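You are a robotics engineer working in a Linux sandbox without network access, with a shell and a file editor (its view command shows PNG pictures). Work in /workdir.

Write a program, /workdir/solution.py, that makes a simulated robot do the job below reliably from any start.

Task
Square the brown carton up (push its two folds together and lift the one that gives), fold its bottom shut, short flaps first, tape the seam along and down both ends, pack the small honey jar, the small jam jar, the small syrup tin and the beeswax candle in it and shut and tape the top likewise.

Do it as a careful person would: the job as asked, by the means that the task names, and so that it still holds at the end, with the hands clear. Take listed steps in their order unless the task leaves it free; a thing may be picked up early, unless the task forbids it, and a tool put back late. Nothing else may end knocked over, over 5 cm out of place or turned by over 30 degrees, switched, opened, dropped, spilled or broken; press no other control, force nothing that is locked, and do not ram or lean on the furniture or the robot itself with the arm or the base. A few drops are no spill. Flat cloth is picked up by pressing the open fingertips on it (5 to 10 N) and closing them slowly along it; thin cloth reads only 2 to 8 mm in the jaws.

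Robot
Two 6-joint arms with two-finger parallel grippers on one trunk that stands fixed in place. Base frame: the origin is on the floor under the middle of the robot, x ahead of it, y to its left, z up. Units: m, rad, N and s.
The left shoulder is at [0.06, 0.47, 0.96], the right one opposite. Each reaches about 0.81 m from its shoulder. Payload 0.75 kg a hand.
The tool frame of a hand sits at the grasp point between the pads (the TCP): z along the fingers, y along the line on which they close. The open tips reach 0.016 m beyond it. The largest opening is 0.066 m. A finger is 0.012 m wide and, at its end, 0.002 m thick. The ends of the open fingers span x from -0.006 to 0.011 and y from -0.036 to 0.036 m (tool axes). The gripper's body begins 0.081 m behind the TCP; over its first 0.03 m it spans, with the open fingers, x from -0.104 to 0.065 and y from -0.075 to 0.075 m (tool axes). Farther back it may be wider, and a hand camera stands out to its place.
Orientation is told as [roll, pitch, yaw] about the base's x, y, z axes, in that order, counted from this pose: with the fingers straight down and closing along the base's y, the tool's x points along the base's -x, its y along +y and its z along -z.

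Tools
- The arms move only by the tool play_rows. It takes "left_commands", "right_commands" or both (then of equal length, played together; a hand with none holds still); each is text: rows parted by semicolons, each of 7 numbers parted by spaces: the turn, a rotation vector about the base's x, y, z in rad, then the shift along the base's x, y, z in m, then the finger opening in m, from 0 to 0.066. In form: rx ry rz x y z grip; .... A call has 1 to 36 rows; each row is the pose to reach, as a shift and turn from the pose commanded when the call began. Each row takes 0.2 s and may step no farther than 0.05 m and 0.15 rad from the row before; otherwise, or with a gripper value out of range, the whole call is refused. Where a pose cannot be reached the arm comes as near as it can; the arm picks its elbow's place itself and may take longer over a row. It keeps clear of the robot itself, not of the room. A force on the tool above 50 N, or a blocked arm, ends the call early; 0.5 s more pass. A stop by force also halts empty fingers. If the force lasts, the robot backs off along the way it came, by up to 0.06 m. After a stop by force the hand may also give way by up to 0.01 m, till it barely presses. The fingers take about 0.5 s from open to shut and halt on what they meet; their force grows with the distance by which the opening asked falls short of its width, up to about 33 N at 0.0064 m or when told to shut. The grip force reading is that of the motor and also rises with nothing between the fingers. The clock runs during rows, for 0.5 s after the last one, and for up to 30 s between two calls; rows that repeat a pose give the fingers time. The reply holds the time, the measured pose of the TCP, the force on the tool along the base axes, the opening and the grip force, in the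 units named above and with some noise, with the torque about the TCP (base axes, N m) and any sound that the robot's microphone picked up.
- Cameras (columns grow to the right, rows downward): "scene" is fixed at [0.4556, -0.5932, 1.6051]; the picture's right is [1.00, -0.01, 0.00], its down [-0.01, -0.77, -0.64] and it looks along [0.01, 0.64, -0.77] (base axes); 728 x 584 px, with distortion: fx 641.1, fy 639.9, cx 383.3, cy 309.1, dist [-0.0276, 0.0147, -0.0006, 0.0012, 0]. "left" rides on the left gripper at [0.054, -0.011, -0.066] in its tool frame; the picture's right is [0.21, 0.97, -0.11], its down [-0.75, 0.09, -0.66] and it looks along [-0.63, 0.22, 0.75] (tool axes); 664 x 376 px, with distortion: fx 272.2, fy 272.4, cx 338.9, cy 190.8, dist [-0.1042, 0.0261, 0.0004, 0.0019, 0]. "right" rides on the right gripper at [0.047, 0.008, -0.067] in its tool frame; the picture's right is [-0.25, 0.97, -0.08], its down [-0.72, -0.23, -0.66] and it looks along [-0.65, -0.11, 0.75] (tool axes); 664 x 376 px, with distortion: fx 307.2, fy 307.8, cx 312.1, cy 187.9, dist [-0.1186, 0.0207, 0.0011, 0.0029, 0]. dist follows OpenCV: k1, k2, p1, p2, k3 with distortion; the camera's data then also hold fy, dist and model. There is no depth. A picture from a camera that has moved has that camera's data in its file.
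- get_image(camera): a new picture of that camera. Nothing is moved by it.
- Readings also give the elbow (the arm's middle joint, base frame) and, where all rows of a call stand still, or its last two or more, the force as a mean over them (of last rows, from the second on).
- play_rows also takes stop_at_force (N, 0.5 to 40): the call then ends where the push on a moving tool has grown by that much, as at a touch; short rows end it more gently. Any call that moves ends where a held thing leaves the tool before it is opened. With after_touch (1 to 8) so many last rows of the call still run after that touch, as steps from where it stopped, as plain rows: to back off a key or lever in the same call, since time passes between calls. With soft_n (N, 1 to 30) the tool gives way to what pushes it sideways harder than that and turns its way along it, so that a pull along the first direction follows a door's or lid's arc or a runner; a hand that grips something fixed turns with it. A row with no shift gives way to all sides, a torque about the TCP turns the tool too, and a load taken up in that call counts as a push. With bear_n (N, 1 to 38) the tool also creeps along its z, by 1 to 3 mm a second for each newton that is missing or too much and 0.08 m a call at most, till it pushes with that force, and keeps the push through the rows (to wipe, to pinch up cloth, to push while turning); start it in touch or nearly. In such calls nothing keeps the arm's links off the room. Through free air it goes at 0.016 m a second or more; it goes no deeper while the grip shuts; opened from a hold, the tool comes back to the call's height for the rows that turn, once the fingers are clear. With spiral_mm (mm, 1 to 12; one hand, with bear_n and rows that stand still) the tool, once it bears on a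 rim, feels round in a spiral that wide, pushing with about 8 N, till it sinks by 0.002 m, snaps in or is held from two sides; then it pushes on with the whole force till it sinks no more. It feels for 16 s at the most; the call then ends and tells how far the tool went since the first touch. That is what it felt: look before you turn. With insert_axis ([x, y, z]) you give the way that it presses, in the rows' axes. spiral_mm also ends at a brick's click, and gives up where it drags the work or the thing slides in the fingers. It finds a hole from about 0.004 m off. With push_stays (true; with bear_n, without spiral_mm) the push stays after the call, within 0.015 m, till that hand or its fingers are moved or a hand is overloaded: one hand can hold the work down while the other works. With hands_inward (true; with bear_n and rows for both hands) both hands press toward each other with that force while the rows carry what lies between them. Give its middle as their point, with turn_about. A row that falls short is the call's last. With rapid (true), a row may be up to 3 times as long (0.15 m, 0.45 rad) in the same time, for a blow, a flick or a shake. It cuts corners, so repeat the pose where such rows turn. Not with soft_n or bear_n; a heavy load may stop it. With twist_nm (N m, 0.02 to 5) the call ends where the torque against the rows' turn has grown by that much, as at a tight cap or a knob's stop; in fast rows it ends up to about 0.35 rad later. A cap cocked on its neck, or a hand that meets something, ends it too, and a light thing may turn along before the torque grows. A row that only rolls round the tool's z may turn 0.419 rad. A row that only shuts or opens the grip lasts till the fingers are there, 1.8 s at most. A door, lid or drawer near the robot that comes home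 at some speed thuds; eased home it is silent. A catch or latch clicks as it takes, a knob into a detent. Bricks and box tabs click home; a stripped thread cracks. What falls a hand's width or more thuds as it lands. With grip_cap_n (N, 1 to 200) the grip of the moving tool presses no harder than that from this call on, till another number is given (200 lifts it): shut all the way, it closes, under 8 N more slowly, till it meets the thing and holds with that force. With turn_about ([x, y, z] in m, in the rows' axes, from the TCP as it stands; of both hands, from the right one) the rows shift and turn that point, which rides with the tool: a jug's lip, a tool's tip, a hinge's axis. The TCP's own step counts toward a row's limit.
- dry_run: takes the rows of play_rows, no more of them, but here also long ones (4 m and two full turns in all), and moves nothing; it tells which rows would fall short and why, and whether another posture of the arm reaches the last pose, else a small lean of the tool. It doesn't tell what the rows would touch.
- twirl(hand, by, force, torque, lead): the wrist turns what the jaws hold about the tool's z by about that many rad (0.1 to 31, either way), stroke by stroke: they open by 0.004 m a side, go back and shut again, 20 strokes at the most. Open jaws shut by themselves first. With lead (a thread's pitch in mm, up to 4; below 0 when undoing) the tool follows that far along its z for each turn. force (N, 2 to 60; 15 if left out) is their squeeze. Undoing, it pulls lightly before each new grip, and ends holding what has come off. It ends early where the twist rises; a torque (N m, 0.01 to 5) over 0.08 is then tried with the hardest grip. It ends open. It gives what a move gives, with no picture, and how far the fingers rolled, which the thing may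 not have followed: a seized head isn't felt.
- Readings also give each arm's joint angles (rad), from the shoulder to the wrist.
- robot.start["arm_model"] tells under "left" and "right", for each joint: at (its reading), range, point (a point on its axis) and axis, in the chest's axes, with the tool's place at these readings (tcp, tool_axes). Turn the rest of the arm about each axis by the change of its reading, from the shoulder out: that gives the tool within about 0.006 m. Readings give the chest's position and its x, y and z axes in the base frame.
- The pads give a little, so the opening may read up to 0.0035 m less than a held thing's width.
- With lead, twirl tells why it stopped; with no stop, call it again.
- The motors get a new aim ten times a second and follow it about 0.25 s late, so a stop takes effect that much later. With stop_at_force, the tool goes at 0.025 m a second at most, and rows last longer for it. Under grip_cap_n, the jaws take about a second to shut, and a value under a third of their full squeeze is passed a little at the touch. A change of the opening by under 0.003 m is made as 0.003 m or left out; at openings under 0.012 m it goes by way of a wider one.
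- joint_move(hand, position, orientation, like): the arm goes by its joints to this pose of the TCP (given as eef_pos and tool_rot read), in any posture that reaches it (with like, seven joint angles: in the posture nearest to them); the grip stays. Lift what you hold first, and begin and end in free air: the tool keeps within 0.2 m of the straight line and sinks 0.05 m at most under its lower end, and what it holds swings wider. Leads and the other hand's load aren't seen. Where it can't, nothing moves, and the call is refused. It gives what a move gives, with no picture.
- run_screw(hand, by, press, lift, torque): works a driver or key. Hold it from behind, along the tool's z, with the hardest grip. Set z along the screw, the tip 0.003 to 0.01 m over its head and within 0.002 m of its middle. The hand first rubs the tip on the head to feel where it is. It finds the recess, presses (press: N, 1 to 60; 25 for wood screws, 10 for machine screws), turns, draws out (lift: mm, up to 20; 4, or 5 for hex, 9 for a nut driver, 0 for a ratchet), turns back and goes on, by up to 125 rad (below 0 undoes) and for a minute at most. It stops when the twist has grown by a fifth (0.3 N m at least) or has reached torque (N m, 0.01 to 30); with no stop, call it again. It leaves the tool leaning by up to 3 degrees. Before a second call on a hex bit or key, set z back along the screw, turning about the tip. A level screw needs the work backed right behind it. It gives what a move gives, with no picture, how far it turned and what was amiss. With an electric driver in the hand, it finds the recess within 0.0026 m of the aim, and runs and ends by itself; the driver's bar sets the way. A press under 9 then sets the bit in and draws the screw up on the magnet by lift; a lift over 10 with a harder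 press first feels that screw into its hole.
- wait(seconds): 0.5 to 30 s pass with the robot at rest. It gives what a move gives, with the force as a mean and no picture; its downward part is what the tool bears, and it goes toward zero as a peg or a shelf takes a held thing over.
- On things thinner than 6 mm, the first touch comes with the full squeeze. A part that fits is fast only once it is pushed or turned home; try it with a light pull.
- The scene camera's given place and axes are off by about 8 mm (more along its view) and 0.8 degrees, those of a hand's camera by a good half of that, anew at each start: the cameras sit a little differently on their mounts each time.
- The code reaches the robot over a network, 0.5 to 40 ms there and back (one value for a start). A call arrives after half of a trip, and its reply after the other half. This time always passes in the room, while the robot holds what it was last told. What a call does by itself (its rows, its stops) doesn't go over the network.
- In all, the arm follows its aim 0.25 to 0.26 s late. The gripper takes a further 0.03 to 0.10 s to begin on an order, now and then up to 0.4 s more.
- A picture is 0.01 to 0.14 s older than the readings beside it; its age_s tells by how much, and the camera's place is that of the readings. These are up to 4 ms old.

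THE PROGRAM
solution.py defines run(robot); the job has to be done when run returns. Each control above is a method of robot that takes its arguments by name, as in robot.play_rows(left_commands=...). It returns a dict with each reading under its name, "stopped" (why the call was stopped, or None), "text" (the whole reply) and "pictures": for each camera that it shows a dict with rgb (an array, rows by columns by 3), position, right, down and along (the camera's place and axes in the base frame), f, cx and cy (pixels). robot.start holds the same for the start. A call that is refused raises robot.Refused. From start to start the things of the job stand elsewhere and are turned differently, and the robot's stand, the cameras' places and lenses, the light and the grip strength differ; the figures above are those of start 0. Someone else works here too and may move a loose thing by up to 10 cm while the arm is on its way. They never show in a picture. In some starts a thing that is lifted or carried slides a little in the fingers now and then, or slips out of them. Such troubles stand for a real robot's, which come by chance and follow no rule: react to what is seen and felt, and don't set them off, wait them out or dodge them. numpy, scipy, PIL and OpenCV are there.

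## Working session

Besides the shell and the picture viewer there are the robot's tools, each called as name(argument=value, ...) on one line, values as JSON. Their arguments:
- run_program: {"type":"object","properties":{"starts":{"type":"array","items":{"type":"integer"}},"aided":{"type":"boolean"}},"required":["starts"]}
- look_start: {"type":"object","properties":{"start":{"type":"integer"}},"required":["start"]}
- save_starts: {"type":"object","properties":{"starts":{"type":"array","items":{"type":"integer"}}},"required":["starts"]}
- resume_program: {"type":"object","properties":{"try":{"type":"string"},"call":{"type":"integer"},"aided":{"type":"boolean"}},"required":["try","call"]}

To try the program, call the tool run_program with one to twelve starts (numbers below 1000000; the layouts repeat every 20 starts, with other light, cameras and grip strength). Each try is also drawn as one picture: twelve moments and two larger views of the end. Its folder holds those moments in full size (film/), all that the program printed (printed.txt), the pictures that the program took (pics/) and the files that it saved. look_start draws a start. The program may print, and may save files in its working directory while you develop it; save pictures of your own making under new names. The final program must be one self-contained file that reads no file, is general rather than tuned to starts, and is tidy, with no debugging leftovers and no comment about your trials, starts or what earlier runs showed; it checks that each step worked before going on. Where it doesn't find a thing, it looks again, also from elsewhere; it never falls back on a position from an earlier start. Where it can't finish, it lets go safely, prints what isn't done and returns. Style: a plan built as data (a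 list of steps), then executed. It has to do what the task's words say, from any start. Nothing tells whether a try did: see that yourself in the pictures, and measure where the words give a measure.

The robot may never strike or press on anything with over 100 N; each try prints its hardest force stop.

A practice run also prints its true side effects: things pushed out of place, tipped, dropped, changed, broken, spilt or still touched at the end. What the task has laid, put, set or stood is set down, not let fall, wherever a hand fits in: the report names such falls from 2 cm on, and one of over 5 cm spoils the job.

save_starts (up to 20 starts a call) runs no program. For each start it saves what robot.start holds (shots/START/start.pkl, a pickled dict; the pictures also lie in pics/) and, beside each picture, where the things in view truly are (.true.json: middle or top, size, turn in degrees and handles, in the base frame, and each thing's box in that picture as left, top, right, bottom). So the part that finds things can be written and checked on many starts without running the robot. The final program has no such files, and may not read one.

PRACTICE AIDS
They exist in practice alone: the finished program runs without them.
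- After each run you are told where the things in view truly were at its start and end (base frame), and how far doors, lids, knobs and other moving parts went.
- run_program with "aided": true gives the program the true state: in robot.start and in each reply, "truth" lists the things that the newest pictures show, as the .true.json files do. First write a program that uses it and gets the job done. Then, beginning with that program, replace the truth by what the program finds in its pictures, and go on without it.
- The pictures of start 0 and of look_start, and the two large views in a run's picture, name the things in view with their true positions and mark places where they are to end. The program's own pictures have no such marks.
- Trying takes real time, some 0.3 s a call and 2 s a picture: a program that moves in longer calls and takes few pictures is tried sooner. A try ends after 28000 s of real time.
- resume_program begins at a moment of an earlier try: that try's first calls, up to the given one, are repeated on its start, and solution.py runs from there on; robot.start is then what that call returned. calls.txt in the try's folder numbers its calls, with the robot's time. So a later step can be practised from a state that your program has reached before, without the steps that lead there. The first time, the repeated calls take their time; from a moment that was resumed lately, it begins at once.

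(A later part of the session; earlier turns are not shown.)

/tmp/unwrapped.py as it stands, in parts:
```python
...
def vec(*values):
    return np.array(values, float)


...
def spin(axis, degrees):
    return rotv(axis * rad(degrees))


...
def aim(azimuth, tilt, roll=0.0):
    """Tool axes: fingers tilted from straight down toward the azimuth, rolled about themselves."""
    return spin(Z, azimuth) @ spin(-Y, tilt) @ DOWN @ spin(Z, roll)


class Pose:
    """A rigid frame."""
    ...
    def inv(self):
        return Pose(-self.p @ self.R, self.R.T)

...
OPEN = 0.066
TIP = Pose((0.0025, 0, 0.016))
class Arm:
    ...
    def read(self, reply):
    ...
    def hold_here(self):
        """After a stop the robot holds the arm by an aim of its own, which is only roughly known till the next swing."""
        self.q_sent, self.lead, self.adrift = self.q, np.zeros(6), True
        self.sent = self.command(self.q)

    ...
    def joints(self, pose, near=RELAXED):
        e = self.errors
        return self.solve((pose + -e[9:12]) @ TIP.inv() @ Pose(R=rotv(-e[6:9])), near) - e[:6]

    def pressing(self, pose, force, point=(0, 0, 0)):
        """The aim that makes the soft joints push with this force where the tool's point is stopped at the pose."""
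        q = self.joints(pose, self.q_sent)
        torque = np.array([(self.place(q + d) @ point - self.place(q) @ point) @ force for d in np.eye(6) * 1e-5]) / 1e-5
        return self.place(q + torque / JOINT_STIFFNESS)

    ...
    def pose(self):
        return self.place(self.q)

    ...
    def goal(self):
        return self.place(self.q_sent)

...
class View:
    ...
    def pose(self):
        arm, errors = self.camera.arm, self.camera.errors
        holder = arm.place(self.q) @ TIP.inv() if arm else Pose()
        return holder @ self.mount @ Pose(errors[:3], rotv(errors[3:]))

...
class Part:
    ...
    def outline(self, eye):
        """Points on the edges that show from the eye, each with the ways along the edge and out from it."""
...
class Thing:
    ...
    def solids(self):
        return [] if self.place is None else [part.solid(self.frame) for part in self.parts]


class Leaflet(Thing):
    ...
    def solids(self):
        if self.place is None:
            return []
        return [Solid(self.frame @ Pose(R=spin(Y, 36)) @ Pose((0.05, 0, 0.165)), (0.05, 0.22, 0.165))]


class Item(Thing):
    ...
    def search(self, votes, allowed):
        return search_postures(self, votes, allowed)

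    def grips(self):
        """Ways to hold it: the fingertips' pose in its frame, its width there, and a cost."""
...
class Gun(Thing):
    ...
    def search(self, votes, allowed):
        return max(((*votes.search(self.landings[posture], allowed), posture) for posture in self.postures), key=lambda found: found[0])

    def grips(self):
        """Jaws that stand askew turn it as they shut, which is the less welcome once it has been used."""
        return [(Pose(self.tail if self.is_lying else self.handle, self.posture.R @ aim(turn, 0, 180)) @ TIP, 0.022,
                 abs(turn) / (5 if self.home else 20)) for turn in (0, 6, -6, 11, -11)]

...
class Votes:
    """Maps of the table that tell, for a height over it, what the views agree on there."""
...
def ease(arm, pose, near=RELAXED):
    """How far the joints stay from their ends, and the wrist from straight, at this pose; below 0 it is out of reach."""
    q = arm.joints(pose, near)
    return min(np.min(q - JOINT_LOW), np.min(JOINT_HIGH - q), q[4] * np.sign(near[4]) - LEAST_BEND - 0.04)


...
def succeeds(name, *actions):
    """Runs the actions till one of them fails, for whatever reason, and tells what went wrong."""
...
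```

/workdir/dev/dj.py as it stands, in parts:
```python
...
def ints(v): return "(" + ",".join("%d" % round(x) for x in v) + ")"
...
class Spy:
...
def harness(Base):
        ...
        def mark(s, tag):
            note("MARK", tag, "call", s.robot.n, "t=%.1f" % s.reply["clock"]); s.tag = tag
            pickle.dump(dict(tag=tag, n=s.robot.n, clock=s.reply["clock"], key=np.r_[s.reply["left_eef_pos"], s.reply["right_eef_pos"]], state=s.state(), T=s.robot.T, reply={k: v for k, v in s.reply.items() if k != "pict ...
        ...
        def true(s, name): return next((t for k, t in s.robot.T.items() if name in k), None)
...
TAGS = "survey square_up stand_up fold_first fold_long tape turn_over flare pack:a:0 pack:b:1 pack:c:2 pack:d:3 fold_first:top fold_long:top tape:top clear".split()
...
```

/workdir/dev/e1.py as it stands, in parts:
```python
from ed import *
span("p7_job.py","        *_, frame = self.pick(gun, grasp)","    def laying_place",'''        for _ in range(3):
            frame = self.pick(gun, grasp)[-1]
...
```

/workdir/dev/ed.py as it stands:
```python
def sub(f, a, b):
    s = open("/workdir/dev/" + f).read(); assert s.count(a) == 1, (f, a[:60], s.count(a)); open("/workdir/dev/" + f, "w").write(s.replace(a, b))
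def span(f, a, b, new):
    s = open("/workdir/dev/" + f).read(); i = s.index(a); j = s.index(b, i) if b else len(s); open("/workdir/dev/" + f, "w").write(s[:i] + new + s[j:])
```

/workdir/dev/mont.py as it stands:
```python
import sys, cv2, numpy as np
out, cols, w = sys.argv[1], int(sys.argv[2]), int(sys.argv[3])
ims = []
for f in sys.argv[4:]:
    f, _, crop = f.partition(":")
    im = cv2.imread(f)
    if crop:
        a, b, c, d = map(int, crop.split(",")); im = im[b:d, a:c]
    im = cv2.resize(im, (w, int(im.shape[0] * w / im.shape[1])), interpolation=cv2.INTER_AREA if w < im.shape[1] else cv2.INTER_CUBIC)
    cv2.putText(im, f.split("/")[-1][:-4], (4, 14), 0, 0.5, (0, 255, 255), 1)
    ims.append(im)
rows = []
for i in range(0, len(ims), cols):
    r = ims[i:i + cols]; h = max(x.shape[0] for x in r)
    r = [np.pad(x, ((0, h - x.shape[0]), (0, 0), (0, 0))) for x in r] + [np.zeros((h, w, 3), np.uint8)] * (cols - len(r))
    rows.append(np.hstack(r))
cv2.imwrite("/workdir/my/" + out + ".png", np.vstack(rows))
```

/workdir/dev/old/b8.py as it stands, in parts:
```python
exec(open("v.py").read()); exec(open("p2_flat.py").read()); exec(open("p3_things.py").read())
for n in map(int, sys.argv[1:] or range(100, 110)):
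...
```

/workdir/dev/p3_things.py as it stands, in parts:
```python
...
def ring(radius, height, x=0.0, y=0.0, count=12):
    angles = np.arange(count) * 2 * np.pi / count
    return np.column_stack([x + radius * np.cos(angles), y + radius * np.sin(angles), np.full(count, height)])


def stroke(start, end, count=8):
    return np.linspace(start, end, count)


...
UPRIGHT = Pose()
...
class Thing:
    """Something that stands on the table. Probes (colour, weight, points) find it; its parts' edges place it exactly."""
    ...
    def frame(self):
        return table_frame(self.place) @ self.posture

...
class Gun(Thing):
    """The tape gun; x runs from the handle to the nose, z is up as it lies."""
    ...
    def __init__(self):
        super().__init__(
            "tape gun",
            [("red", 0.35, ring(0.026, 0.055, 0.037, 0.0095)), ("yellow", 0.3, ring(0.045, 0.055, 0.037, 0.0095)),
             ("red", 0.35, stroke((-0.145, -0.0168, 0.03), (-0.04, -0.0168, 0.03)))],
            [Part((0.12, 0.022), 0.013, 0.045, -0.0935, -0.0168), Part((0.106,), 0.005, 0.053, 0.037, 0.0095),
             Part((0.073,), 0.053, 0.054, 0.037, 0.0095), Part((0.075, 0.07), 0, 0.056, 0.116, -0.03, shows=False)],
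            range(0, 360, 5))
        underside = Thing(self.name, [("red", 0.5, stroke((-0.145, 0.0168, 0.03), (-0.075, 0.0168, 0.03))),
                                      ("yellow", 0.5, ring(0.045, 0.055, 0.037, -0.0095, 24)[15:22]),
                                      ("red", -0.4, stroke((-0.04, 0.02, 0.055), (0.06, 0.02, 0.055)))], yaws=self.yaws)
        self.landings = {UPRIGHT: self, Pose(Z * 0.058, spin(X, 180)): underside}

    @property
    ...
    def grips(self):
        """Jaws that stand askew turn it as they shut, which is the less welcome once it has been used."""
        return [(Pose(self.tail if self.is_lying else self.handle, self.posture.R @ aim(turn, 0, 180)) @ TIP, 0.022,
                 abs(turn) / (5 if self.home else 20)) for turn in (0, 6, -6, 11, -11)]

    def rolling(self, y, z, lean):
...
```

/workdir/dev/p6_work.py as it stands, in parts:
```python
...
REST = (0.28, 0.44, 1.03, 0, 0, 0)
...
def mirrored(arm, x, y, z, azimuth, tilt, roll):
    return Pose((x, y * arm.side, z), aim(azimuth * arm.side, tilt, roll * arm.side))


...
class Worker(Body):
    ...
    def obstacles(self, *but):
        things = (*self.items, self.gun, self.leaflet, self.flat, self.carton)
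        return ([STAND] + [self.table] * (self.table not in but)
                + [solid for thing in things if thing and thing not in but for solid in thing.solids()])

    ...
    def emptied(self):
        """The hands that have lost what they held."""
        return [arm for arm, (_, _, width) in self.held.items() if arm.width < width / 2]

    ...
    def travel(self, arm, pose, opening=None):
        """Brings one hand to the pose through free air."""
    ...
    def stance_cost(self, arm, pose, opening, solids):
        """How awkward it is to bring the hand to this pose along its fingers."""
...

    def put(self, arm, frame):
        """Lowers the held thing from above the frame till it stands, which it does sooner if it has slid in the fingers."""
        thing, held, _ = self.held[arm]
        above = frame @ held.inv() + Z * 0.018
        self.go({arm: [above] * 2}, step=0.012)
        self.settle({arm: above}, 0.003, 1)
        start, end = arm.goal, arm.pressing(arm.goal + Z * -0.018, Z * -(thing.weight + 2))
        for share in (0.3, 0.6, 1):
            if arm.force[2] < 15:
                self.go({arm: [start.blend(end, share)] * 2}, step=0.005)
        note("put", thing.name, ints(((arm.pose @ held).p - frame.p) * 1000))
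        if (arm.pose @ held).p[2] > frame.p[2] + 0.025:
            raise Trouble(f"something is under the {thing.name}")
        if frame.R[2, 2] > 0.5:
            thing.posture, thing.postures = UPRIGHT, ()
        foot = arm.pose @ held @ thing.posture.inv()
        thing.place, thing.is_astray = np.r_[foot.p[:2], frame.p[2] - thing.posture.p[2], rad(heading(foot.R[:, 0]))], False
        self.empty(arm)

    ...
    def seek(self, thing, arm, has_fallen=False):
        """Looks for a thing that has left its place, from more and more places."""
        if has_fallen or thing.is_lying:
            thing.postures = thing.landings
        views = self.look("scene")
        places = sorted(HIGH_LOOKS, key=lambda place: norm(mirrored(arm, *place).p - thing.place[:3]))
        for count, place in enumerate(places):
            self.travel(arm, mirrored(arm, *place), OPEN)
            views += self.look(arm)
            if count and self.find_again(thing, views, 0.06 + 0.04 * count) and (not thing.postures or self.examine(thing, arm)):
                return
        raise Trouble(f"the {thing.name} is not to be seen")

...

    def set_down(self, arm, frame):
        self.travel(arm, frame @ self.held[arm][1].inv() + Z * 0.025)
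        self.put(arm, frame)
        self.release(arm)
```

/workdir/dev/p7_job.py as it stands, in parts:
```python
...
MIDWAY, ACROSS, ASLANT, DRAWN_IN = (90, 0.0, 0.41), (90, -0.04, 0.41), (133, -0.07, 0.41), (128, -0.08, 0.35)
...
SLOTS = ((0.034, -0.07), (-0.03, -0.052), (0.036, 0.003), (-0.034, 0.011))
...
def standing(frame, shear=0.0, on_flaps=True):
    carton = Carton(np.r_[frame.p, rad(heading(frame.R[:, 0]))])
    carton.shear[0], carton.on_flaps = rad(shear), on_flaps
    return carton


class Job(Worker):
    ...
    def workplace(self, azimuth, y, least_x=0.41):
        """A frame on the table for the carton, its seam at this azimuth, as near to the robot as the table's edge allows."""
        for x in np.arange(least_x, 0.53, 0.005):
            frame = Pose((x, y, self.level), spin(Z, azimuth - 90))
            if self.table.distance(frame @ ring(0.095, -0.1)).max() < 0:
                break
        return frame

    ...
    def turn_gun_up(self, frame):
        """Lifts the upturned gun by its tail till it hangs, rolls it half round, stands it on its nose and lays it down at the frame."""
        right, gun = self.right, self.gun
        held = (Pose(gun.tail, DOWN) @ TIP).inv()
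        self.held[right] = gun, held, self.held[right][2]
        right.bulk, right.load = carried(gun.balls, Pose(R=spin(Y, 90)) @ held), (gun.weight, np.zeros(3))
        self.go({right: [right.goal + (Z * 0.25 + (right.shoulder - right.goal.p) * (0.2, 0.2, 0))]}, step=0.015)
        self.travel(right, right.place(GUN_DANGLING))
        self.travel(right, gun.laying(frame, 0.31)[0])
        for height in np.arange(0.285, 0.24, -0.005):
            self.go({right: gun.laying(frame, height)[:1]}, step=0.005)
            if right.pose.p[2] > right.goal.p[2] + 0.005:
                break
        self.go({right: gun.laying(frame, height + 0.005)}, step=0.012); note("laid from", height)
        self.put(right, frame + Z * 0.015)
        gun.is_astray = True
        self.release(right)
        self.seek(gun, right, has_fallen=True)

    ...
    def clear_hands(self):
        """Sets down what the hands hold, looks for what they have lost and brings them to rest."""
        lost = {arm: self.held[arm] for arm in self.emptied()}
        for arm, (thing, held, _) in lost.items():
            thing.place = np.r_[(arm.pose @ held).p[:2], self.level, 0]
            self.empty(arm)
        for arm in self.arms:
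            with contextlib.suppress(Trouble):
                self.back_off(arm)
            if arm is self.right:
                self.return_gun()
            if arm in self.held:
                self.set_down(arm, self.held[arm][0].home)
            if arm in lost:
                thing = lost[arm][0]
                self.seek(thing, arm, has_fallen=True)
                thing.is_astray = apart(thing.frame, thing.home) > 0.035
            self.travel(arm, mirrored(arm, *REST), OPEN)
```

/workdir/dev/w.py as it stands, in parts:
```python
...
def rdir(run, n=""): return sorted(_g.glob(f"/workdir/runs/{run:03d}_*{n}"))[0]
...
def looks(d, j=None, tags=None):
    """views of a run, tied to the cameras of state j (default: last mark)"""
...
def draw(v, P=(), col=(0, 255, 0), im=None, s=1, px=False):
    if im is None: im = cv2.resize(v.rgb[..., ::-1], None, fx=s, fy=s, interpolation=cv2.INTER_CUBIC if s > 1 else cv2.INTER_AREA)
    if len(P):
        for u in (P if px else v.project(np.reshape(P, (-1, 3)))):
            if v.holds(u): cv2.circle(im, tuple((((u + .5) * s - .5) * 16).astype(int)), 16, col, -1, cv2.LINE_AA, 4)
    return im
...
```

resume_program(try="159_start993", call=301, aided=true)

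```text
start 993: the program ran to its end; ended at 773 s after 126 calls; force stops 1, the hardest at 61 N; side effects: gift syrup is still touched; picture: runs/162_start993/film.png
truly, at the start (base frame, m): brown carton middle [0.444, 0.042, 0.735], turned -107.0 degrees; small honey jar middle [0.374, -0.336, 0.767], turned 171.0 degrees; brown carton inside top [0.402, 0.055, 0.821], turned -107.0 degrees; small jam jar middle [0.673, -0.358, 0.764], turned -95.0 degrees; small syrup tin middle [0.667, 0.221, 0.768], turned -142.0 degrees; beeswax candle middle [0.449, 0.247, 0.763], turned 96.0 degrees; brown carton back bottom flap middle [0.305, -0.094, 0.745], turned to 0.0 degrees (shut 90.0, open 0.0); brown carton back wall middle [0.395, -0.121, 0.745], turned to 178.0 degrees (shut 90.0, open 0.0); brown carton left bottom flap middle [0.368, 0.101, 0.742], turned to 0.0 degrees (shut 90.0, open 0.0); brown carton front bottom flap middle [0.355, 0.069, 0.735], turned to 0.0 degrees (shut 90.0, open 0.0); brown carton left wall middle [0.455, 0.075, 0.742], turned to 2.0 degrees (shut 90.0, open 0.0); brown carton back top flap middle [0.485, -0.148, 0.745], turned to 0.0 degrees (shut 90.0, open 0.0); brown carton left top flap middle [0.541, 0.049, 0.742], turned to 0.0 degrees (shut 90.0, open 0.0); brown carton front top flap middle [0.534, 0.014, 0.735], turned to 0.0 degrees (shut 90.0, open 0.0)
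truly, at the end (base frame, m): brown carton middle [0.503, -0.064, 0.785], turned -94.0 degrees; small honey jar middle [0.458, -0.14, 0.774], turned 36.0 degrees; small jam jar middle [0.379, -0.115, 0.771], turned 97.0 degrees; small syrup tin middle [0.576, 0.261, 0.774], turned 140.0 degrees; beeswax candle middle [0.488, 0.375, 0.763], turned 96.0 degrees; brown carton left wall middle [0.423, 0.06, 0.785], turned to 87.8 degrees (shut 90.0, open 0.0); brown carton left top flap middle [0.423, 0.059, 0.875], turned to 1.0 degrees (shut 90.0, open 0.0); brown carton left bottom flap middle [0.422, 0.017, 0.739], turned to 89.9 degrees (shut 90.0, open 0.0); brown carton right top flap middle [0.408, -0.184, 0.875], turned to -0.0 degrees (shut 90.0, open 0.0); brown carton front top flap middle [0.511, -0.065, 0.878], turned to -10.7 degrees (shut 90.0, open 0.0); brown carton front bottom flap middle [0.46, -0.061, 0.735], turned to 90.1 degrees (shut 90.0, open 0.0); red tape gun middle [0.493, -0.505, 0.762], turned -42.0 degrees; carton leaflet middle [0.765, -0.066, 0.866], turned -103.0 degrees; brown carton right wall middle [0.408, -0.184, 0.785], turned to 87.8 degrees (shut 90.0, open 0.0); brown carton back bottom flap middle [0.372, -0.062, 0.735], turned to 90.2 degrees (shut 90.0, open 0.0); brown carton back wall middle [0.329, -0.06, 0.785], turned to 92.2 degrees (shut 90.0, open 0.0)
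truly, parts that move: brown carton back bottom flap turns from 90 (shut) to 0 (open) degrees: 0 at the start, 0 to 90.2 on the way, 90.2 at the end; brown carton back wall turns from 90 (shut) to 0 (open) degrees: 178 at the start, 92.2 to 178 on the way, 92.2 at the end; brown carton left bottom flap turns from 90 (shut) to 0 (open) degrees: 0 at the start, 0 to 89.9 on the way, 89.9 at the end; brown carton front bottom flap turns from 90 (shut) to 0 (open) degrees: 0 at the start, 0 to 90.2 on the way, 90.1 at the end; brown carton left wall turns from 90 (shut) to 0 (open) degrees: 2 at the start, 2 to 87.8 on the way, 87.8 at the end; brown carton back top flap turns from 90 (shut) to 0 (open) degrees: 0 at the start, -11 to 0 on the way, -11 at the end; brown carton left top flap turns from 90 (shut) to 0 (open) degrees: 0 at the start, 0 to 1 on the way, 1 at the end; brown carton front top flap turns from 90 (shut) to 0 (open) degrees: 0 at the start, -10.7 to 0 on the way, -10.7 at the end
resumed 160_start993 survey 0.5411
Could not seek: the move was stopped in row 4 (left hand): the force on the tool passed its limit at 61 N (the readings are from after the stop); the commanded pose is now the measured one
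False [0.68  0.201 0.733 1.071] False {'name': 'small syrup tin', 'centre': [0.68, 0.201, 0.768], 'size': [0.052, 0.036, 0.071], 'yaw': -125.0, 'tilt': 0, 'foot_top_z': [0.733, 0.804]}
Could not pack the syrup tin: the move was stopped in row 1 (left hand): the held thing left the tool; the commanded pose is now the measured one
Could not pack the syrup tin: something is under the syrup tin
Could not take the hands clear: something is under the syrup tin
Could not take the hands clear: something is under the syrup tin
Could not take the hands clear: something is under the syrup tin
False
```

```bash
cd /workdir/dev; cut -c1-170 $(ls -d ../runs/*_start993 | tail -1)/notes.txt | head -30
```

```text
MARK lost call 0 t=615.1
TEXT 2 left hand out of reach, approached as far as the arm can: row 2 (row 2: joint 2 at its end (1 is at the shoulder); short by 0.011 m and 0.0 rad)
again 3 False sy0.00/0(-3,-23,-18)
again 4 True sy0.94/0(0,5,6)
TEXT 8 left hand out of reach, approached as far as the arm can: row 2 (row 2: joint 2 at its end (1 is at the shoulder); short by 0.013 m and 0.017 rad)
easiest look -30 0
easiest look -10 -30
easiest look -10 0
TEXT 14 left hand out of reach, approached as far as the arm can: row 1 (row 1: joint 2 at its end (1 is at the shoulder); short by 0.005 m and 0.035 rad)
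easiest look -10 15
again 4 False sy0.00/0(0,5,6)
again 5 True sy0.94/0(0,5,6)
easiest look -30 0
easiest look -10 -30
easiest look -10 0
easiest look -10 15
again 4 False sy0.00/0(0,5,6)
TEXT 26 stopped in row 4 (left hand): the force on the tool passed its limit at 61 N (the readings are from after the stop); the commanded pose is now the measured one
TROUBLE seek [2560, 1556, 1323, 240, 278, 2477, 1301] the move was stopped in row 4 (left hand): the force on the tool passed its limit at 61 N 
easiest look 0 0
easiest look 0 0
fit 0.70
track moved6 (0,-1,0) yaw-0 sh2/2 fl(-11,0,-11,0)/(-11,0,-11,0)
again 2 False sy0.00/0(0,5,6)
again 3 True sy1.00/0(-8,-4,5)
easiest look -30 0
easiest look -10 -15
easiest look -10 0
easiest look -10 15
again 4 True sy0.86/0(-2,4,0)
```

```bash
cd /workdir/dev; D=../runs/162_start993; cut -c1-150 $D/notes.txt | tail -n +31 | grep -v "easiest look"; grep "^L" $D/trace.txt | cut -c1-150 | head -22; sed -n '/^class Arm/,$p' p0_core.py
```

```text
again 2 True sy0.76/0(-2,2,-1)
picked syrup tin left w0.053 score 0.76 0.3
TEXT 58 stopped in row 1 (left hand): the held thing left the tool; the commanded pose is now the measured one
TROUBLE pack the syrup tin [2317, 240, 278, 2477, 1301] the move was stopped in row 1 (left hand): the held thing left the tool; the commanded pos
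again 3 False sy0.00/0(-55,44,-50)
again 4 False sy0.63/0(-55,44,-50)
again 5 True sy0.69/0(0,0,90)
again 4 True sy0.93/0(2,0,-90)
fit 0.72
track moved1 (0,-1,0) yaw-0 sh2/2 fl(-11,0,-11,0)/(-11,0,-11,0)
again 2 True sy0.89/0(1,0,89)
picked syrup tin left w0.051 score 0.89 33.1
put syrup tin (0,1,1)
again 2 True sy1.21/0(2,1,-1)
picked syrup tin left w0.036 score 1.21 0.4
put syrup tin (4,-4,26)
TROUBLE pack the syrup tin [2322] something is under the syrup tin
put syrup tin (9,-4,32)
TROUBLE take the hands clear [2357, 1605] something is under the syrup tin
put syrup tin (9,-3,31)
TROUBLE take the hands clear [2357, 1605] something is under the syrup tin
put syrup tin (10,-3,30)
TROUBLE take the hands clear [2357, 1605] something is under the syrup tin
L 0 (275,441,1031) (393,-223,-185) q(-13,-44,205,0,154,-13) (-18,135,-116,-36,-64,92) F(-15,5,-2) w0.0000/16
L 2 (530,320,1040) (175,-112,-175) q(-34,42,101,5,158,-33) (2,77,-73,-34,-40,99) F(-14,4,3) w0.0658/0
L 4 (400,300,1030) (168,-108,-190) q(-48,6,155,2,149,-47) (7,57,-14,-43,-78,124) F(14,-6,-3) w0.0658/0
L 6 (540,500,1040) (176,-109,-177) q(5,28,122,1,141,6) (-6,61,-35,-49,-47,110) F(-19,0,0) w0.0658/0
L 8 (595,238,906) (147,103,-39) q(-43,85,70,2,147,-1) (35,33,-40,-45,-28,104) F(-23,1,5) w0.0658/0
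L 10 (588,215,906) (141,106,-94) q(-47,88,63,4,151,-32) (32,17,8,-36,-64,108) F(25,-3,-3) w0.0658/0
L 12 (586,242,899) (143,103,-68) q(-43,72,97,2,126,-1) (37,30,-20,-59,-35,125) F(17,-1,-4) w0.0658/0
L 14 (625,276,906) (122,73,-25) q(-33,100,42,-3,162,60) (29,19,-13,-48,-42,60) F(-25,1,8) w0.0658/0
L 16 (420,560,1030) (119,81,-71) q(23,3,159,2,147,24) (20,18,11,-36,-75,61) F(10,4,0) w0.0658/0
L 18 (595,238,906) (117,78,-68) q(-43,85,69,2,147,-1) (22,-1,39,-24,-90,58) F(-15,3,2) w0.0658/0
L 20 (588,215,906) (119,83,-70) q(-47,89,63,4,151,-32) (17,-5,46,14,-94,25) F(-2,0,1) w0.0658/0
L 22 (586,242,899) (117,77,-71) q(-43,72,97,2,126,-1) (24,8,27,-39,-85,73) F(15,-3,-4) w0.0658/0
L 24 (625,276,906) (120,74,-37) q(-33,100,41,-3,162,60) (29,18,-9,-48,-44,61) F(-26,1,6) w0.0658/0
L 26 (260,330,1030) (445,14,-249) q(-63,-39,201,2,147,-63) (57,149,-128,-54,-47,182) F(-15,0,0) w0.0658/0
L 27 (280,440,1030) (-2,-2,4) q(-15,-46,207,2,149,-15) (-1,-1,0,0,1,0) F(8,-1,3) w0.0658/0
L 28 (280,440,1030) (-2,-1,3) q(-15,-46,207,2,149,-15) (0,-1,0,0,1,0) F(4,-1,4) w0.0658/0
L 29 (298,113,1001) (0,-1,0) q(-101,3,171,2,105,-2) (0,0,-1,0,0,0) F(-2,4,-2) w0.0658/0
L 31 (298,113,1001) (1,-2,1) q(-101,3,171,2,105,-2) (0,0,-1,0,0,0) F(-4,6,-2) w0.0658/0
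L 32 (298,113,1001) (1,-2,1) q(-101,3,171,2,105,-2) (0,0,-1,0,0,0) F(-2,5,-2) w0.0658/0
L 35 (650,218,839) (0,0,-2) q(-40,77,117,-7,63,16) (0,1,0,0,0,0) F(-14,4,1) w0.0658/0
L 39 (530,320,1040) (1,0,-1) q(-34,42,101,5,158,-33) (0,1,0,0,0,1) F(-2,0,-6) w0.0658/0
L 41 (400,300,1030) (0,-1,-1) q(-48,6,155,2,149,-47) (0,0,0,0,-1,0) F(10,-4,3) w0.0658/0
class Arm:
    """One arm. Its poses are those of the point between the fingertips, as they truly lie."""

    def __init__(self, name, start):
        self.name = name
        self.side = 1 if name == "left" else -1
        self.shoulder = vec(0.06, 0.47 * self.side, 0.96)
        self.errors = np.zeros(12)
        self.load = (0.0, np.zeros(3))
        self.bulk = np.zeros((0, 4))
        self.read(start)
        self.hold_here()
        self.grip = min(self.width, OPEN) if start[name + "_gripper_force"] < 4 else 0.0

    def read(self, reply):
        name = self.name
        self.reading = Pose(reply[name + "_eef_pos"],
                            Rotation.from_euler("xyz", reply[name + "_tool_rot"]).as_matrix() @ DOWN)
        near = np.array(reply[name + "_joint angles"])[[0, 1, 3, 4, 5, 6]]
        near[[0, 3, 5]] *= -self.side
        self.q = self.solve(self.reading, near) if abs(near[4]) > 0.3 and near[2] > 0.6 else near
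        self.force = np.array(reply[name + "_contact_force"])
        self.width = reply[name + "_grip_width"]

    def hold_here(self):
        """After a stop the robot holds the arm by an aim of its own, which is only roughly known till the next swing."""
        self.q_sent, self.lead, self.adrift = self.q, np.zeros(6), True
        self.sent = self.command(self.q)

    def levers(self, q, point):
        """The arm of a weight at this point of the tool about each joint."""
        height = (self.chain(q) @ point)[2]
        return np.array([height - (self.chain(q + d) @ point)[2] for d in np.eye(6) * 1e-5]) / 1e-5

    def command(self, q):
        """Takes q as the next aim; returns the pose to ask for, ahead of the joints' friction and sag."""
        self.lead = np.clip(self.lead + (q - self.q_sent) / 0.0015, -1, 1)
        self.q_sent = q
        own = self.levers(q, vec(0, 0, -0.11))
        sag = JOINT_SAG * own + self.load[0] * self.levers(q, self.load[1]) / JOINT_STIFFNESS
        return self.chain(q - sag + self.lead * (JOINT_DRAG + JOINT_DRAG_BY_LEVER * np.abs(own)))

    def chain(self, q):
        """The TCP as the motors would read it at these joint angles."""
        waist = rotv(Z * q[0])
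        forearm = waist @ rotv(Y * (q[1] + q[2]))
        R = forearm @ rotv(Z * q[3]) @ rotv(Y * q[4]) @ rotv(Z * q[5])
        upper = waist @ vec(math.sin(q[1] + CRANK), 0, math.cos(q[1] + CRANK))
        return Pose(self.shoulder + upper * UPPER_ARM + forearm[:, 2] * FOREARM + R[:, 2] * WRIST_TO_TCP, R)

    def solve(self, tcp, near):
        wrist = tcp.p - tcp.R[:, 2] * WRIST_TO_TCP - self.shoulder
        d = min(max(norm(wrist), 0.05), UPPER_ARM + FOREARM - 1e-5)
        waist = math.atan2(wrist[1], wrist[0])
        lift = (math.atan2(norm(wrist[:2]), wrist[2]) - CRANK
                - math.acos((UPPER_ARM ** 2 + d * d - FOREARM ** 2) / (2 * UPPER_ARM * d)))
        elbow = CRANK + math.acos((d * d - UPPER_ARM ** 2 - FOREARM ** 2) / (2 * UPPER_ARM * FOREARM))
        M = (rotv(Z * waist) @ rotv(Y * (lift + elbow))).T @ tcp.R
        twist, bend = math.atan2(M[1, 2], M[0, 2]), math.acos(min(1.0, max(-1.0, M[2, 2])))
        roll = math.atan2(M[2, 1], -M[2, 0])
        if near[4] < 0:
            twist, bend, roll = wrap(twist + np.pi), -bend, wrap(roll + np.pi)
        return vec(waist, lift, elbow, twist, bend, roll)

    def place(self, q, errors=None):
        """The true fingertip pose at these joint readings."""
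        e = self.errors if errors is None else errors
        return self.chain(q + e[:6]) @ Pose(R=rotv(e[6:9])) @ TIP + e[9:12]

    def joints(self, pose, near=RELAXED):
        e = self.errors
        return self.solve((pose + -e[9:12]) @ TIP.inv() @ Pose(R=rotv(-e[6:9])), near) - e[:6]

    def pressing(self, pose, force, point=(0, 0, 0)):
        """The aim that makes the soft joints push with this force where the tool's point is stopped at the pose."""
        q = self.joints(pose, self.q_sent)
        torque = np.array([(self.place(q + d) @ point - self.place(q) @ point) @ force for d in np.eye(6) * 1e-5]) / 1e-5
        return self.place(q + torque / JOINT_STIFFNESS)

    def strain(self, q):
        """The torque that the arm's weight and its load put on the shoulder."""
        own = 6.05 * math.sin(q[1] + 0.165) + 3.43 * math.sin(q[1] + q[2])
        return own + self.load[0] * self.levers(q, self.load[1])[1]

    @property
    def pose(self):
        return self.place(self.q)

    @property
    def goal(self):
        return self.place(self.q_sent)

    @property
    def has_card(self):
        return 0.001 < self.width < 0.006


def waypoint(point, pose, opening):
    """The point as a pair of pose and opening; what it leaves out stays as it was."""
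    return point if isinstance(point, tuple) else (point, opening) if isinstance(point, Pose) else (pose, point)


class Body:
    """Both arms, moved through lists of waypoints: poses, openings, or (pose, opening) pairs."""

    heard = ""
    # The share of their force that the hard pushes are given; each stop by force lowers it.
    firmness = 1.0

    def __init__(self, robot):
        self.robot = robot
        self.left, self.right = (Arm(name, robot.start) for name in HANDS)
        self.arms = (self.left, self.right)
        self.reply = robot.start

    def go(self, paths, step=0.03, turn=0.12, by_joints=False):
        """Plays the paths in step with each other."""
        rows = {arm: [] for arm in paths}
        now = {arm: (arm.goal, arm.q_sent, arm.grip) for arm in paths}
        for i in range(max(map(len, paths.values()))):
            ends = {arm: waypoint(path[min(i, len(path) - 1)], now[arm][0], now[arm][2]) for arm, path in paths.items()}
            count = max(math.ceil(max(norm(end.p - now[arm][0].p) / step,
                                      norm(logr(end.R @ now[arm][0].R.T)) / turn, 1) - 1e-3)
                        for arm, (end, _) in ends.items())
            for _ in range(8):
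                legs = {arm: self.leg(arm, *now[arm][:2], ends[arm][0], count, by_joints) for arm in paths}
                haste = max(self.haste(arm, [now[arm][1]] + leg) for arm, leg in legs.items())
                if haste <= 1:
                    break
                count = math.ceil(count * min(haste, 1.6))
            else:
                raise Trouble("a path passes a posture that the wrist cannot follow")
            for arm, leg in legs.items():
                rows[arm] += [(q, ends[arm][1]) for q in leg]
                now[arm] = (ends[arm][0], leg[-1], ends[arm][1])
        self.play(rows)

    @staticmethod
    def leg(arm, start, q, end, count, by_joints):
        leg = []
        last = arm.joints(end, q) if by_joints else None
        for i in range(1, count + 1):
            if by_joints:
                leg.append(q + (last - q) * i / count)
            else:
                leg.append(arm.joints(start.blend(end, i / count), leg[-1] if leg else q))
            if (np.any(leg[-1] < np.minimum(JOINT_LOW, q - 1e-3)) or np.any(leg[-1] > np.maximum(JOINT_HIGH, q + 1e-3))
                    or abs(leg[-1][4]) < min(LEAST_BEND, abs(q[4]) - 1e-3)):
                raise Trouble(f"the {arm.name} arm does not reach {end.p.round(3)} (joints {leg[-1].round(2)})")
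        return leg

    @staticmethod
    def haste(arm, leg):
        """The largest step of a leg, as a share of what one row may take."""
        poses = [arm.chain(q) for q in leg]
        return max([np.abs(np.diff(leg, axis=0) / (2 * JOINT_PACE)).max()]
                   + [max(norm(b.p - a.p) / 0.047, norm(logr(b.R @ a.R.T)) / 0.143) for a, b in zip(poses, poses[1:])])

    def play(self, rows):
        arms = list(rows)
        table = [[(arm.sent, arm.grip) for arm in arms]]
        for row in zip(*rows.values()):
            last, new = table[-1], [(arm.command(q), grip) for arm, (q, grip) in zip(arms, row)]
            parts = max(math.ceil(max(norm(b.p - a.p) / 0.049, norm(logr(b.R @ a.R.T)) / 0.147, 1))
                        for (a, _), (b, _) in zip(last, new))
            table += [[(a.blend(b, (i + 1) / parts), grip) for (a, _), (b, grip) in zip(last, new)] for i in range(parts)]
        for first in range(1, len(table), 36):
            commands = {}
            for arm, path in zip(arms, zip(*table[first:first + 36])):
                commands[arm.name + "_commands"] = "; ".join(
                    " ".join(f"{n:.5f}" for n in (*logr(pose.R @ arm.sent.R.T), *(pose.p - arm.sent.p), grip))
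                    for pose, grip in path)
                arm.sent, arm.grip = path[-1]
            self.take(self.robot.play_rows(**commands))

    def swing(self, arm, pose, near=RELAXED):
        """Goes by the joints, also into another posture of the wrist."""
        q = arm.joints(pose, near)
        arm.sent, arm.adrift = arm.command(q), False
        like = np.insert(q * vec(-arm.side, 1, 1, -arm.side, 1, -arm.side), 2, 0)
        self.take(self.robot.joint_move(hand=arm.name, position=arm.sent.p.tolist(), like=like.tolist(),
                                        orientation=Rotation.from_matrix(arm.sent.R @ DOWN).as_euler("xyz").tolist()))

    def take(self, reply):
        self.reply = reply
        self.heard += "".join(line for line in reply["text"].splitlines() if line.startswith("heard"))
        for arm in self.arms:
            arm.read(reply)
        if reply["stopped"]:
            self.firmness *= 0.87 if "force" in reply["stopped"] else 1
            for arm in self.arms:
                arm.hold_here()
            raise Trouble(f"the move was {reply['stopped']}")

    def settle(self, targets, tolerance=0.002, tries=3):
        """Trims the commands till the soft arms truly stand at their targets."""
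        for _ in range(tries):
            paths = {}
            for arm, target in targets.items():
                shift, turn = target.p - arm.pose.p, logr(target.R @ arm.pose.R.T)
                if norm(shift) > 0.04:
                    raise Trouble(f"the {arm.name} hand is held up")
                if norm(shift) > tolerance or norm(turn) > 12 * tolerance:
                    paths[arm] = [Pose(arm.goal.p + 0.9 * shift, rotv(0.8 * turn) @ arm.goal.R)]
            if not paths:
                return
            self.go(paths)
```

```bash
cd /workdir/dev; python3 mont.py a 1 1100 ../runs/162_start993/film.png:0,600,1280,1000; grep "^L" ../runs/162_start993/trace.txt | cut -c1-150 | awk '{print $2,$3,$4,$7,$8}' | sed -n '/^5[0-9] /p;/^9[0-9] /p;/^10[0-9] /p'
```

```text
51 (652,223,839) (-1,0,-4) F(17,-6,-2) w0.0658/0
54 (663,215,813) (2,-1,-2) F(-16,7,1) w0.0658/0
55 (661,216,815) (1,-2,-5) F(17,-7,-3) w0.0658/0
56 (682,201,772) (0,0,-2) F(-19,8,3) w0.0515/33
57 (681,201,800) (-1,0,-3) F(-3,1,-6) w0.0526/0
58 (681,201,850) (0,0,-48) F(-9,4,0) w0.0187/33
59 (681,201,802) (1,0,0) F(8,-4,3) w0.0187/33
91 (589,278,777) (1,0,-1) F(-4,1,4) w0.0657/0
92 (617,254,743) (1,-1,-1) F(-5,2,5) w0.0513/33
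93 (618,254,772) (-1,-1,-7) F(8,-2,-9) w0.0513/33
94 (566,277,804) (-1,0,-2) F(-8,6,2) w0.0513/33
95 (566,277,797) (-1,0,-1) F(-8,6,2) w0.0513/33
96 (565,277,790) (0,0,-2) F(-5,4,2) w0.0513/33
97 (564,277,783) (0,2,-2) F(-7,4,3) w0.0513/33
98 (562,277,773) (4,1,7) F(-11,8,11) w0.0513/33
99 (566,278,831) (0,2,-4) F(-2,2,-5) w0.0624/0
100 (534,293,840) (0,1,-3) F(10,-3,-2) w0.0584/0
103 (546,281,813) (-2,0,-1) F(-9,3,4) w0.0584/0
104 (565,265,770) (1,-2,-1) F(-3,1,2) w0.0354/33
105 (566,263,799) (2,0,0) F(4,-1,-4) w0.0364/0
106 (566,263,849) (0,0,-4) F(-2,1,-8) w0.0354/33
107 (566,263,849) (0,-1,-3) F(1,-1,-7) w0.0354/33
108 (452,-62,986) (0,-1,-2) F(-13,18,-6) w0.0354/33
109 (452,-62,866) (1,0,-3) F(4,-4,2) w0.0354/33
```

View /workdir/my/a.png

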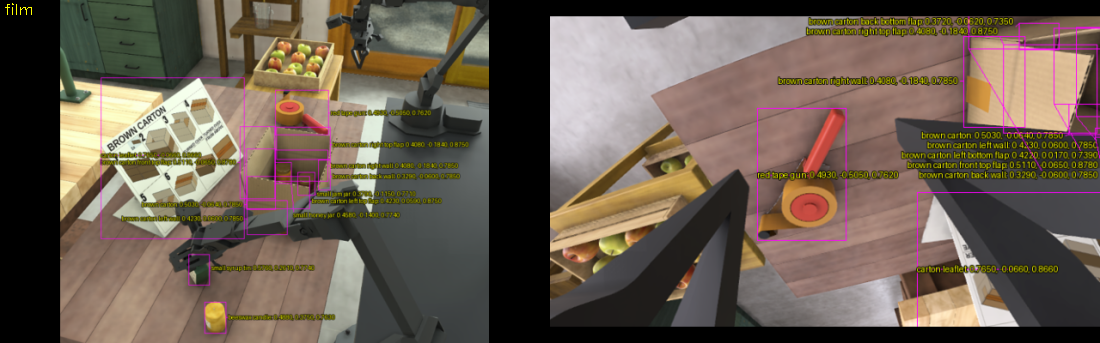

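```bash
cd /workdir/dev; cat > e.py <<'E'
from ed import *
sub("p6_work.py", "return [arm for arm, (_, _, width) in self.held.items() if arm.width < width / 2]", "return [arm for arm in self.held if arm.width < 0.011]")
sub("p6_work.py", "def put(self, arm, frame):", "def put(self, arm, frame, leeway=0.025):")
sub("p6_work.py", "p[2] > frame.p[2] + 0.025:", "p[2] > frame.p[2] + leeway:")
sub("p6_work.py", """    def set_down(self, arm, frame):
        self.travel(arm, frame @ self.held[arm][1].inv() + Z * 0.025)
        self.put(arm, frame)
""", """    def set_down(self, arm, frame, leeway=0.025):
        self.travel(arm, frame @ self.held[arm][1].inv() + Z * leeway)
        self.put(arm, frame, leeway)
""")
sub("p6_work.py", """        above = frame @ held.inv() + Z * 0.018
""", """        height = leeway - 0.007
        above = frame @ held.inv() + Z * height
""")
sub("p6_work.py", """arm.pressing(arm.goal + Z * -0.018, Z * -(thing.weight + 2))
        for share in (0.3, 0.6, 1):""", """arm.pressing(arm.goal + Z * -height, Z * -(thing.weight + 2))
        for share in (*np.arange(0.0054, height - 0.003, 0.0054) / height, 1):""")
sub("p6_work.py", "if has_fallen or thing.is_lying:", "if has_fallen or thing.is_lying or self.attempt > 1:")
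sub("p7_job.py", """                self.set_down(arm, self.held[arm][0].home)
""", """                lost[arm] = self.held[arm]
                self.set_down(arm, self.held[arm][0].home, 0.05)
""")
sub("p7_job.py", "Sets down what the hands hold, looks for what they have lost and brings them to rest.", "Sets down what the hands hold, looks where that or what they have lost has come to lie, and brings them to rest.")
# standing gun
sub("p3_things.py", """        self.landings = {UPRIGHT: self, Pose(Z * 0.058, spin(X, 180)): underside}
""", """        on_nose = Pose((0, -0.029, 0.087), spin(Y, 49) @ spin(X, -90))
        probes = [("red", 0.16, on_nose @ stroke((x, -0.0168, 0.021), (x, -0.0168, 0.037), 3)) for x in (-0.143, -0.12, -0.085, -0.05)]
        probes += [("yellow", 0.09, on_nose @ stroke(spot, spot + Z * 0.026, 3)) for spot in ring(0.05, 0.016, 0.037, 0.0095)[[5, 6, 8, 9]]]
        self.landings = {UPRIGHT: self, Pose(Z * 0.058, spin(X, 180)): underside, on_nose: Thing(self.name, probes, yaws=self.yaws)}
""")
sub("p3_things.py", '''once it has been used."""
''', '''once it has been used."""
        if abs(self.posture.R[2, 2]) < 0.5:
            return [(Pose(self.tail, aim(0, tilt)) @ TIP, 0.022, abs(tilt - 70) / 100) for tilt in range(40, 131, 15)]
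''')
sub("p7_job.py", "[right.goal + (Z * 0.25 + (right.shoulder - right.goal.p) * (0.2, 0.2, 0))]", "[right.goal + (vec(*right.shoulder[:2], self.level + 0.293) - right.goal.p) * (0.2, 0.2, 1)]")
E
PYTHONPATH=. python3 e.py
cat > x.py <<'E'
LOOSE, FROM = 9, "160_start994"
def run(robot):
    j = harness(Job)(robot); j.attempt = 0; j.firmness = 1.0
    for a in j.arms: a.hold_here()
    j.right.grip = 0.0
    old, j.gun = j.gun, Gun(); G = j.gun; G.home = old.frame; G.place = vec(0.55, -0.46, j.level, 0)
    j.flat.place = None; j.carton = standing(j.workplace(*ASLANT), 0, False); j.carton.flaps[:] = np.radians([50, 87, 50, 87])
    for it in j.items: it.place = None
    j.packed = {it: Pose((*s, 0)) for it, s in zip(j.items, SLOTS)}; j.done = TAGS[:-2]; j.mark("lost")
    print(succeeds("seek", lambda: j.seek(G, j.right, has_fallen=True)), G.place, G.posture.R[2], j.true("tape gun"))
    G.is_astray = True; j.travel(j.right, mirrored(j.right, *REST), OPEN); j.mark("found")
E
./mkx x.py
```

```text
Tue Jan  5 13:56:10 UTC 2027
```

resume_program(try="159_start994", call=428, aided=true)

```text
start 994: the program ran to its end; ended at 879 s after 15 calls; force stops 0; side effects: none; picture: runs/163_start994/film.png
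truly, at the start (base frame, m): brown carton middle [0.427, 0.095, 0.736], turned -103.0 degrees; small honey jar middle [0.278, 0.257, 0.768], turned 31.0 degrees; brown carton inside top [0.383, 0.105, 0.823], turned -103.0 degrees; small jam jar middle [0.535, -0.313, 0.765], turned -167.0 degrees; small syrup tin middle [0.387, 0.31, 0.77], turned -9.0 degrees; beeswax candle middle [0.296, -0.29, 0.763], turned 106.0 degrees; brown carton left bottom flap middle [0.347, 0.15, 0.743], turned to 0.0 degrees (shut 90.0, open 0.0); brown carton left wall middle [0.435, 0.129, 0.743], turned to 2.0 degrees (shut 90.0, open 0.0); brown carton front bottom flap middle [0.335, 0.117, 0.736], turned to 0.0 degrees (shut 90.0, open 0.0); brown carton back bottom flap middle [0.297, -0.049, 0.746], turned to 0.0 degrees (shut 90.0, open 0.0); brown carton back wall middle [0.388, -0.07, 0.746], turned to 178.0 degrees (shut 90.0, open 0.0); brown carton left top flap middle [0.522, 0.109, 0.743], turned to 0.0 degrees (shut 90.0, open 0.0); brown carton front top flap middle [0.518, 0.074, 0.736], turned to 0.0 degrees (shut 90.0, open 0.0); brown carton back top flap middle [0.479, -0.092, 0.746], turned to 0.0 degrees (shut 90.0, open 0.0); carton leaflet middle [0.717, 0.044, 0.867], turned -87.0 degrees
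truly, at the end (base frame, m): brown carton middle [0.476, -0.007, 0.786], turned -44.0 degrees; small honey jar middle [0.493, -0.091, 0.775], turned 168.0 degrees; brown carton inside top [0.415, -0.069, 0.742], turned -44.0 degrees; small syrup tin middle [0.436, -0.043, 0.773], turned 120.0 degrees; brown carton back top flap middle [0.379, -0.112, 0.867], turned to 45.4 degrees (shut 90.0, open 0.0); brown carton back wall middle [0.358, -0.134, 0.786], turned to 91.5 degrees (shut 90.0, open 0.0); red tape gun middle [0.621, -0.433, 0.821], turned 97.0 degrees
truly, parts that move: brown carton left bottom flap turns from 90 (shut) to 0 (open) degrees: 0 at the start, 0 to 133.9 on the way, 89.7 at the end; brown carton left wall turns from 90 (shut) to 0 (open) degrees: 2 at the start, 2 to 96 on the way, 88.5 at the end; brown carton front bottom flap turns from 90 (shut) to 0 (open) degrees: 0 at the start, -1.3 to 90.3 on the way, 90 at the end; brown carton back bottom flap turns from 90 (shut) to 0 (open) degrees: 0 at the start, -1.8 to 90.3 on the way, 90 at the end; brown carton back wall turns from 90 (shut) to 0 (open) degrees: 178 at the start, 84 to 178 on the way, 91.5 at the end; brown carton left top flap turns from 90 (shut) to 0 (open) degrees: 0 at the start, 0 to 148.5 on the way, 88.6 at the end; brown carton front top flap turns from 90 (shut) to 0 (open) degrees: 0 at the start, -13.1 to 90.3 on the way, 53.2 at the end; brown carton back top flap turns from 90 (shut) to 0 (open) degrees: 0 at the start, -11.3 to 90.3 on the way, 45.4 at the end
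resumed 160_start994 survey 0.3090
True [ 0.604 -0.422  0.735  1.729] [-0.755 -0.656  0.   ] {'name': 'red tape gun', 'centre': [0.621, -0.433, 0.821], 'size': [0.307, 0.125, 0.058], 'yaw': 97.0, 'tilt': 90, 'foot_top_z': [0.665, 0.977], 'handles': [[0.627, -0.481, 0.902]]}
```

```bash
cd /workdir/dev; D=$(ls -d ../runs/*_start994 | tail -1); echo $D; cut -c1-170 $D/notes.txt | head -30
```

```text
../runs/163_start994
MARK lost call 0 t=863.0
again 3 True ta0.97/0(-7,9,1)
easiest look -10 0
easiest look 0 30
easiest look 0 0
easiest look 0 0
again 4 True ta0.89/0(-9,11,2)
MARK found call 15 t=878.5
```

```bash
cd /workdir/dev; head -3 ../runs/160_start994/notes.txt | cut -c1-200; cat > t.py <<'E'
exec(open("/workdir/dev/w.py").read())
note = lambda *a: None
for d in sorted(_g.glob("/workdir/runs/14[89]_*") + _g.glob("/workdir/runs/15[0-3]_*") + _g.glob("/workdir/runs/163_*")):
    try: j, V = looks(d)
    except Exception as e: print(d[-12:], "skip"); continue
    V = [v for v in V if len(v.then.gun.postures) > 1]; out = []
    while len(V) >= 7:
        for g in (V[:3], V[3:7]):
            G = Gun(); known = g[-1].then.gun.place; votes = Votes(g, j.level, j.leaflet.solids(), known[:2] - 0.245, known[:2] + 0.245)
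            out.append("/".join("%.2f" % votes.search(t)[0] for t in G.landings.values()))
        t = V[6].T.get("red tape gun"); out.append("tilt %s;" % (t and t["tilt"])); V = V[7:]
        while V and V[0].camera.name != "scene": V = V[1:]
    print(d[-12:], *out)
j, V = looks(rdir(163)); G = j.gun; ims = []
for v in V[1:]:
    P = G.frame @ np.vstack([p.outline(G.frame.inv() @ v.pose.p) for p in G.parts if p.shows])[:, :3]
    ims.append(cv2.resize(draw(v, P), None, fx=0.75, fy=0.75, interpolation=cv2.INTER_AREA))
cv2.imwrite("/workdir/my/a.png", np.vstack([np.hstack(ims[:3]), np.hstack(ims[3:6])]))
R = j.right
for g, w, c in G.grips():
    p = G.frame @ g; print(ints(p.p * 1000), R.joints(p), "%.2f %.2f" % (ease(R, p), j.stance_cost(R, p, 0.044, j.obstacles(G, j.table))), ["%.2f" % ease(R, p @ v) for v in G.vantages])
E
python3 t.py
```

```text
flat 0.41 1468 0.17
(-7,-2,0) (70,122) True ta0.92/0(2,0,0) ho0.88/0(0,0) ja0.78/0(0,0) sy1.10/0(0,1,-3) ca1.02/0(1,1)
MARK survey call 58 t=65.9
/148_start12
/148_start18
s/148_start6
/149_start15 0.55/1.00/0.66 0.50/1.00/0.38 tilt 176;
/149_start18 0.47/0.95/0.50 0.48/1.00/0.45 tilt 176;
s/150_start1 0.40/0.58/0.42 0.48/1.00/0.64 tilt 175;
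/150_start12 0.48/0.96/0.64 0.50/1.00/0.49 tilt 176;
150_start125 0.51/0.95/0.55 0.46/0.88/0.38 tilt 176;
s/151_start1 0.23/0.43/0.31 0.47/1.00/0.38 tilt 176;
/151_start12 0.44/0.88/0.68 0.49/1.00/0.38 tilt 176;
s/152_start1 0.22/0.45/0.28 0.49/1.00/0.42 tilt 176;
/152_start12 0.44/0.92/0.68 0.49/1.00/0.39 tilt 176; 0.99/0.83/0.78 1.00/0.88/0.66 tilt 0;
152_start125 0.46/0.76/0.38 0.50/0.94/0.40 tilt 176; 0.97/0.85/0.66 1.00/0.88/0.56 tilt 0;
s/153_start1 0.22/0.45/0.31 0.45/0.75/0.32 tilt 176; 0.36/0.54/0.47 0.44/1.00/0.48 tilt 176; 0.77/0.72/0.73 1.00/0.79/0.57 tilt 0; 0.77/0.61/0.82 1.00/0.81/0.56 tilt 0;
/153_start18 0.44/0.91/0.48 0.48/1.00/0.40 tilt 175; 0.44/0.91/0.45 0.48/1.00/0.40 tilt 176; 0.92/0.75/0.70 1.00/0.87/0.64 tilt 0; 0.98/0.85/0.78 1.00/0.93/0.71 tilt 0;
163_start994 0.59/0.80/0.97 0.60/0.86/0.88 tilt 90;
(626,-470,906) [-0.268  0.498  1.743  1.497  0.736  2.008] 0.54 0.00 ['0.64', '0.66', '0.70', '0.81']
(623,-468,903) [-0.279  0.573  1.501  1.075  0.94   2.397] 0.62 0.00 ['0.67', '0.76', '0.68', '0.58']
(619,-467,901) [-0.269  0.707  1.191  0.829  1.243  2.639] 0.38 0.24 ['0.44', '0.38', '0.34', '0.29']
(615,-467,900) [-0.244  0.926  0.748  0.701  1.625  2.824] 0.20 inf ['-0.12', '-0.12', '-0.12', '-0.12']
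(611,-467,900) [-0.209  1.208  0.21   0.684  2.053  3.001] -0.12 inf ['-0.12', '-0.12', '-0.12', '-0.12']
(607,-468,900) [-0.167  1.236  0.21   0.625  2.263  2.982] -0.12 inf ['-0.12', '-0.12', '-0.12', '-0.24']
(603,-470,901) [-0.122  1.273  0.21   0.549  2.462  2.94 ] -0.29 inf ['-0.12', '-0.12', '-0.17', '-0.40']
```

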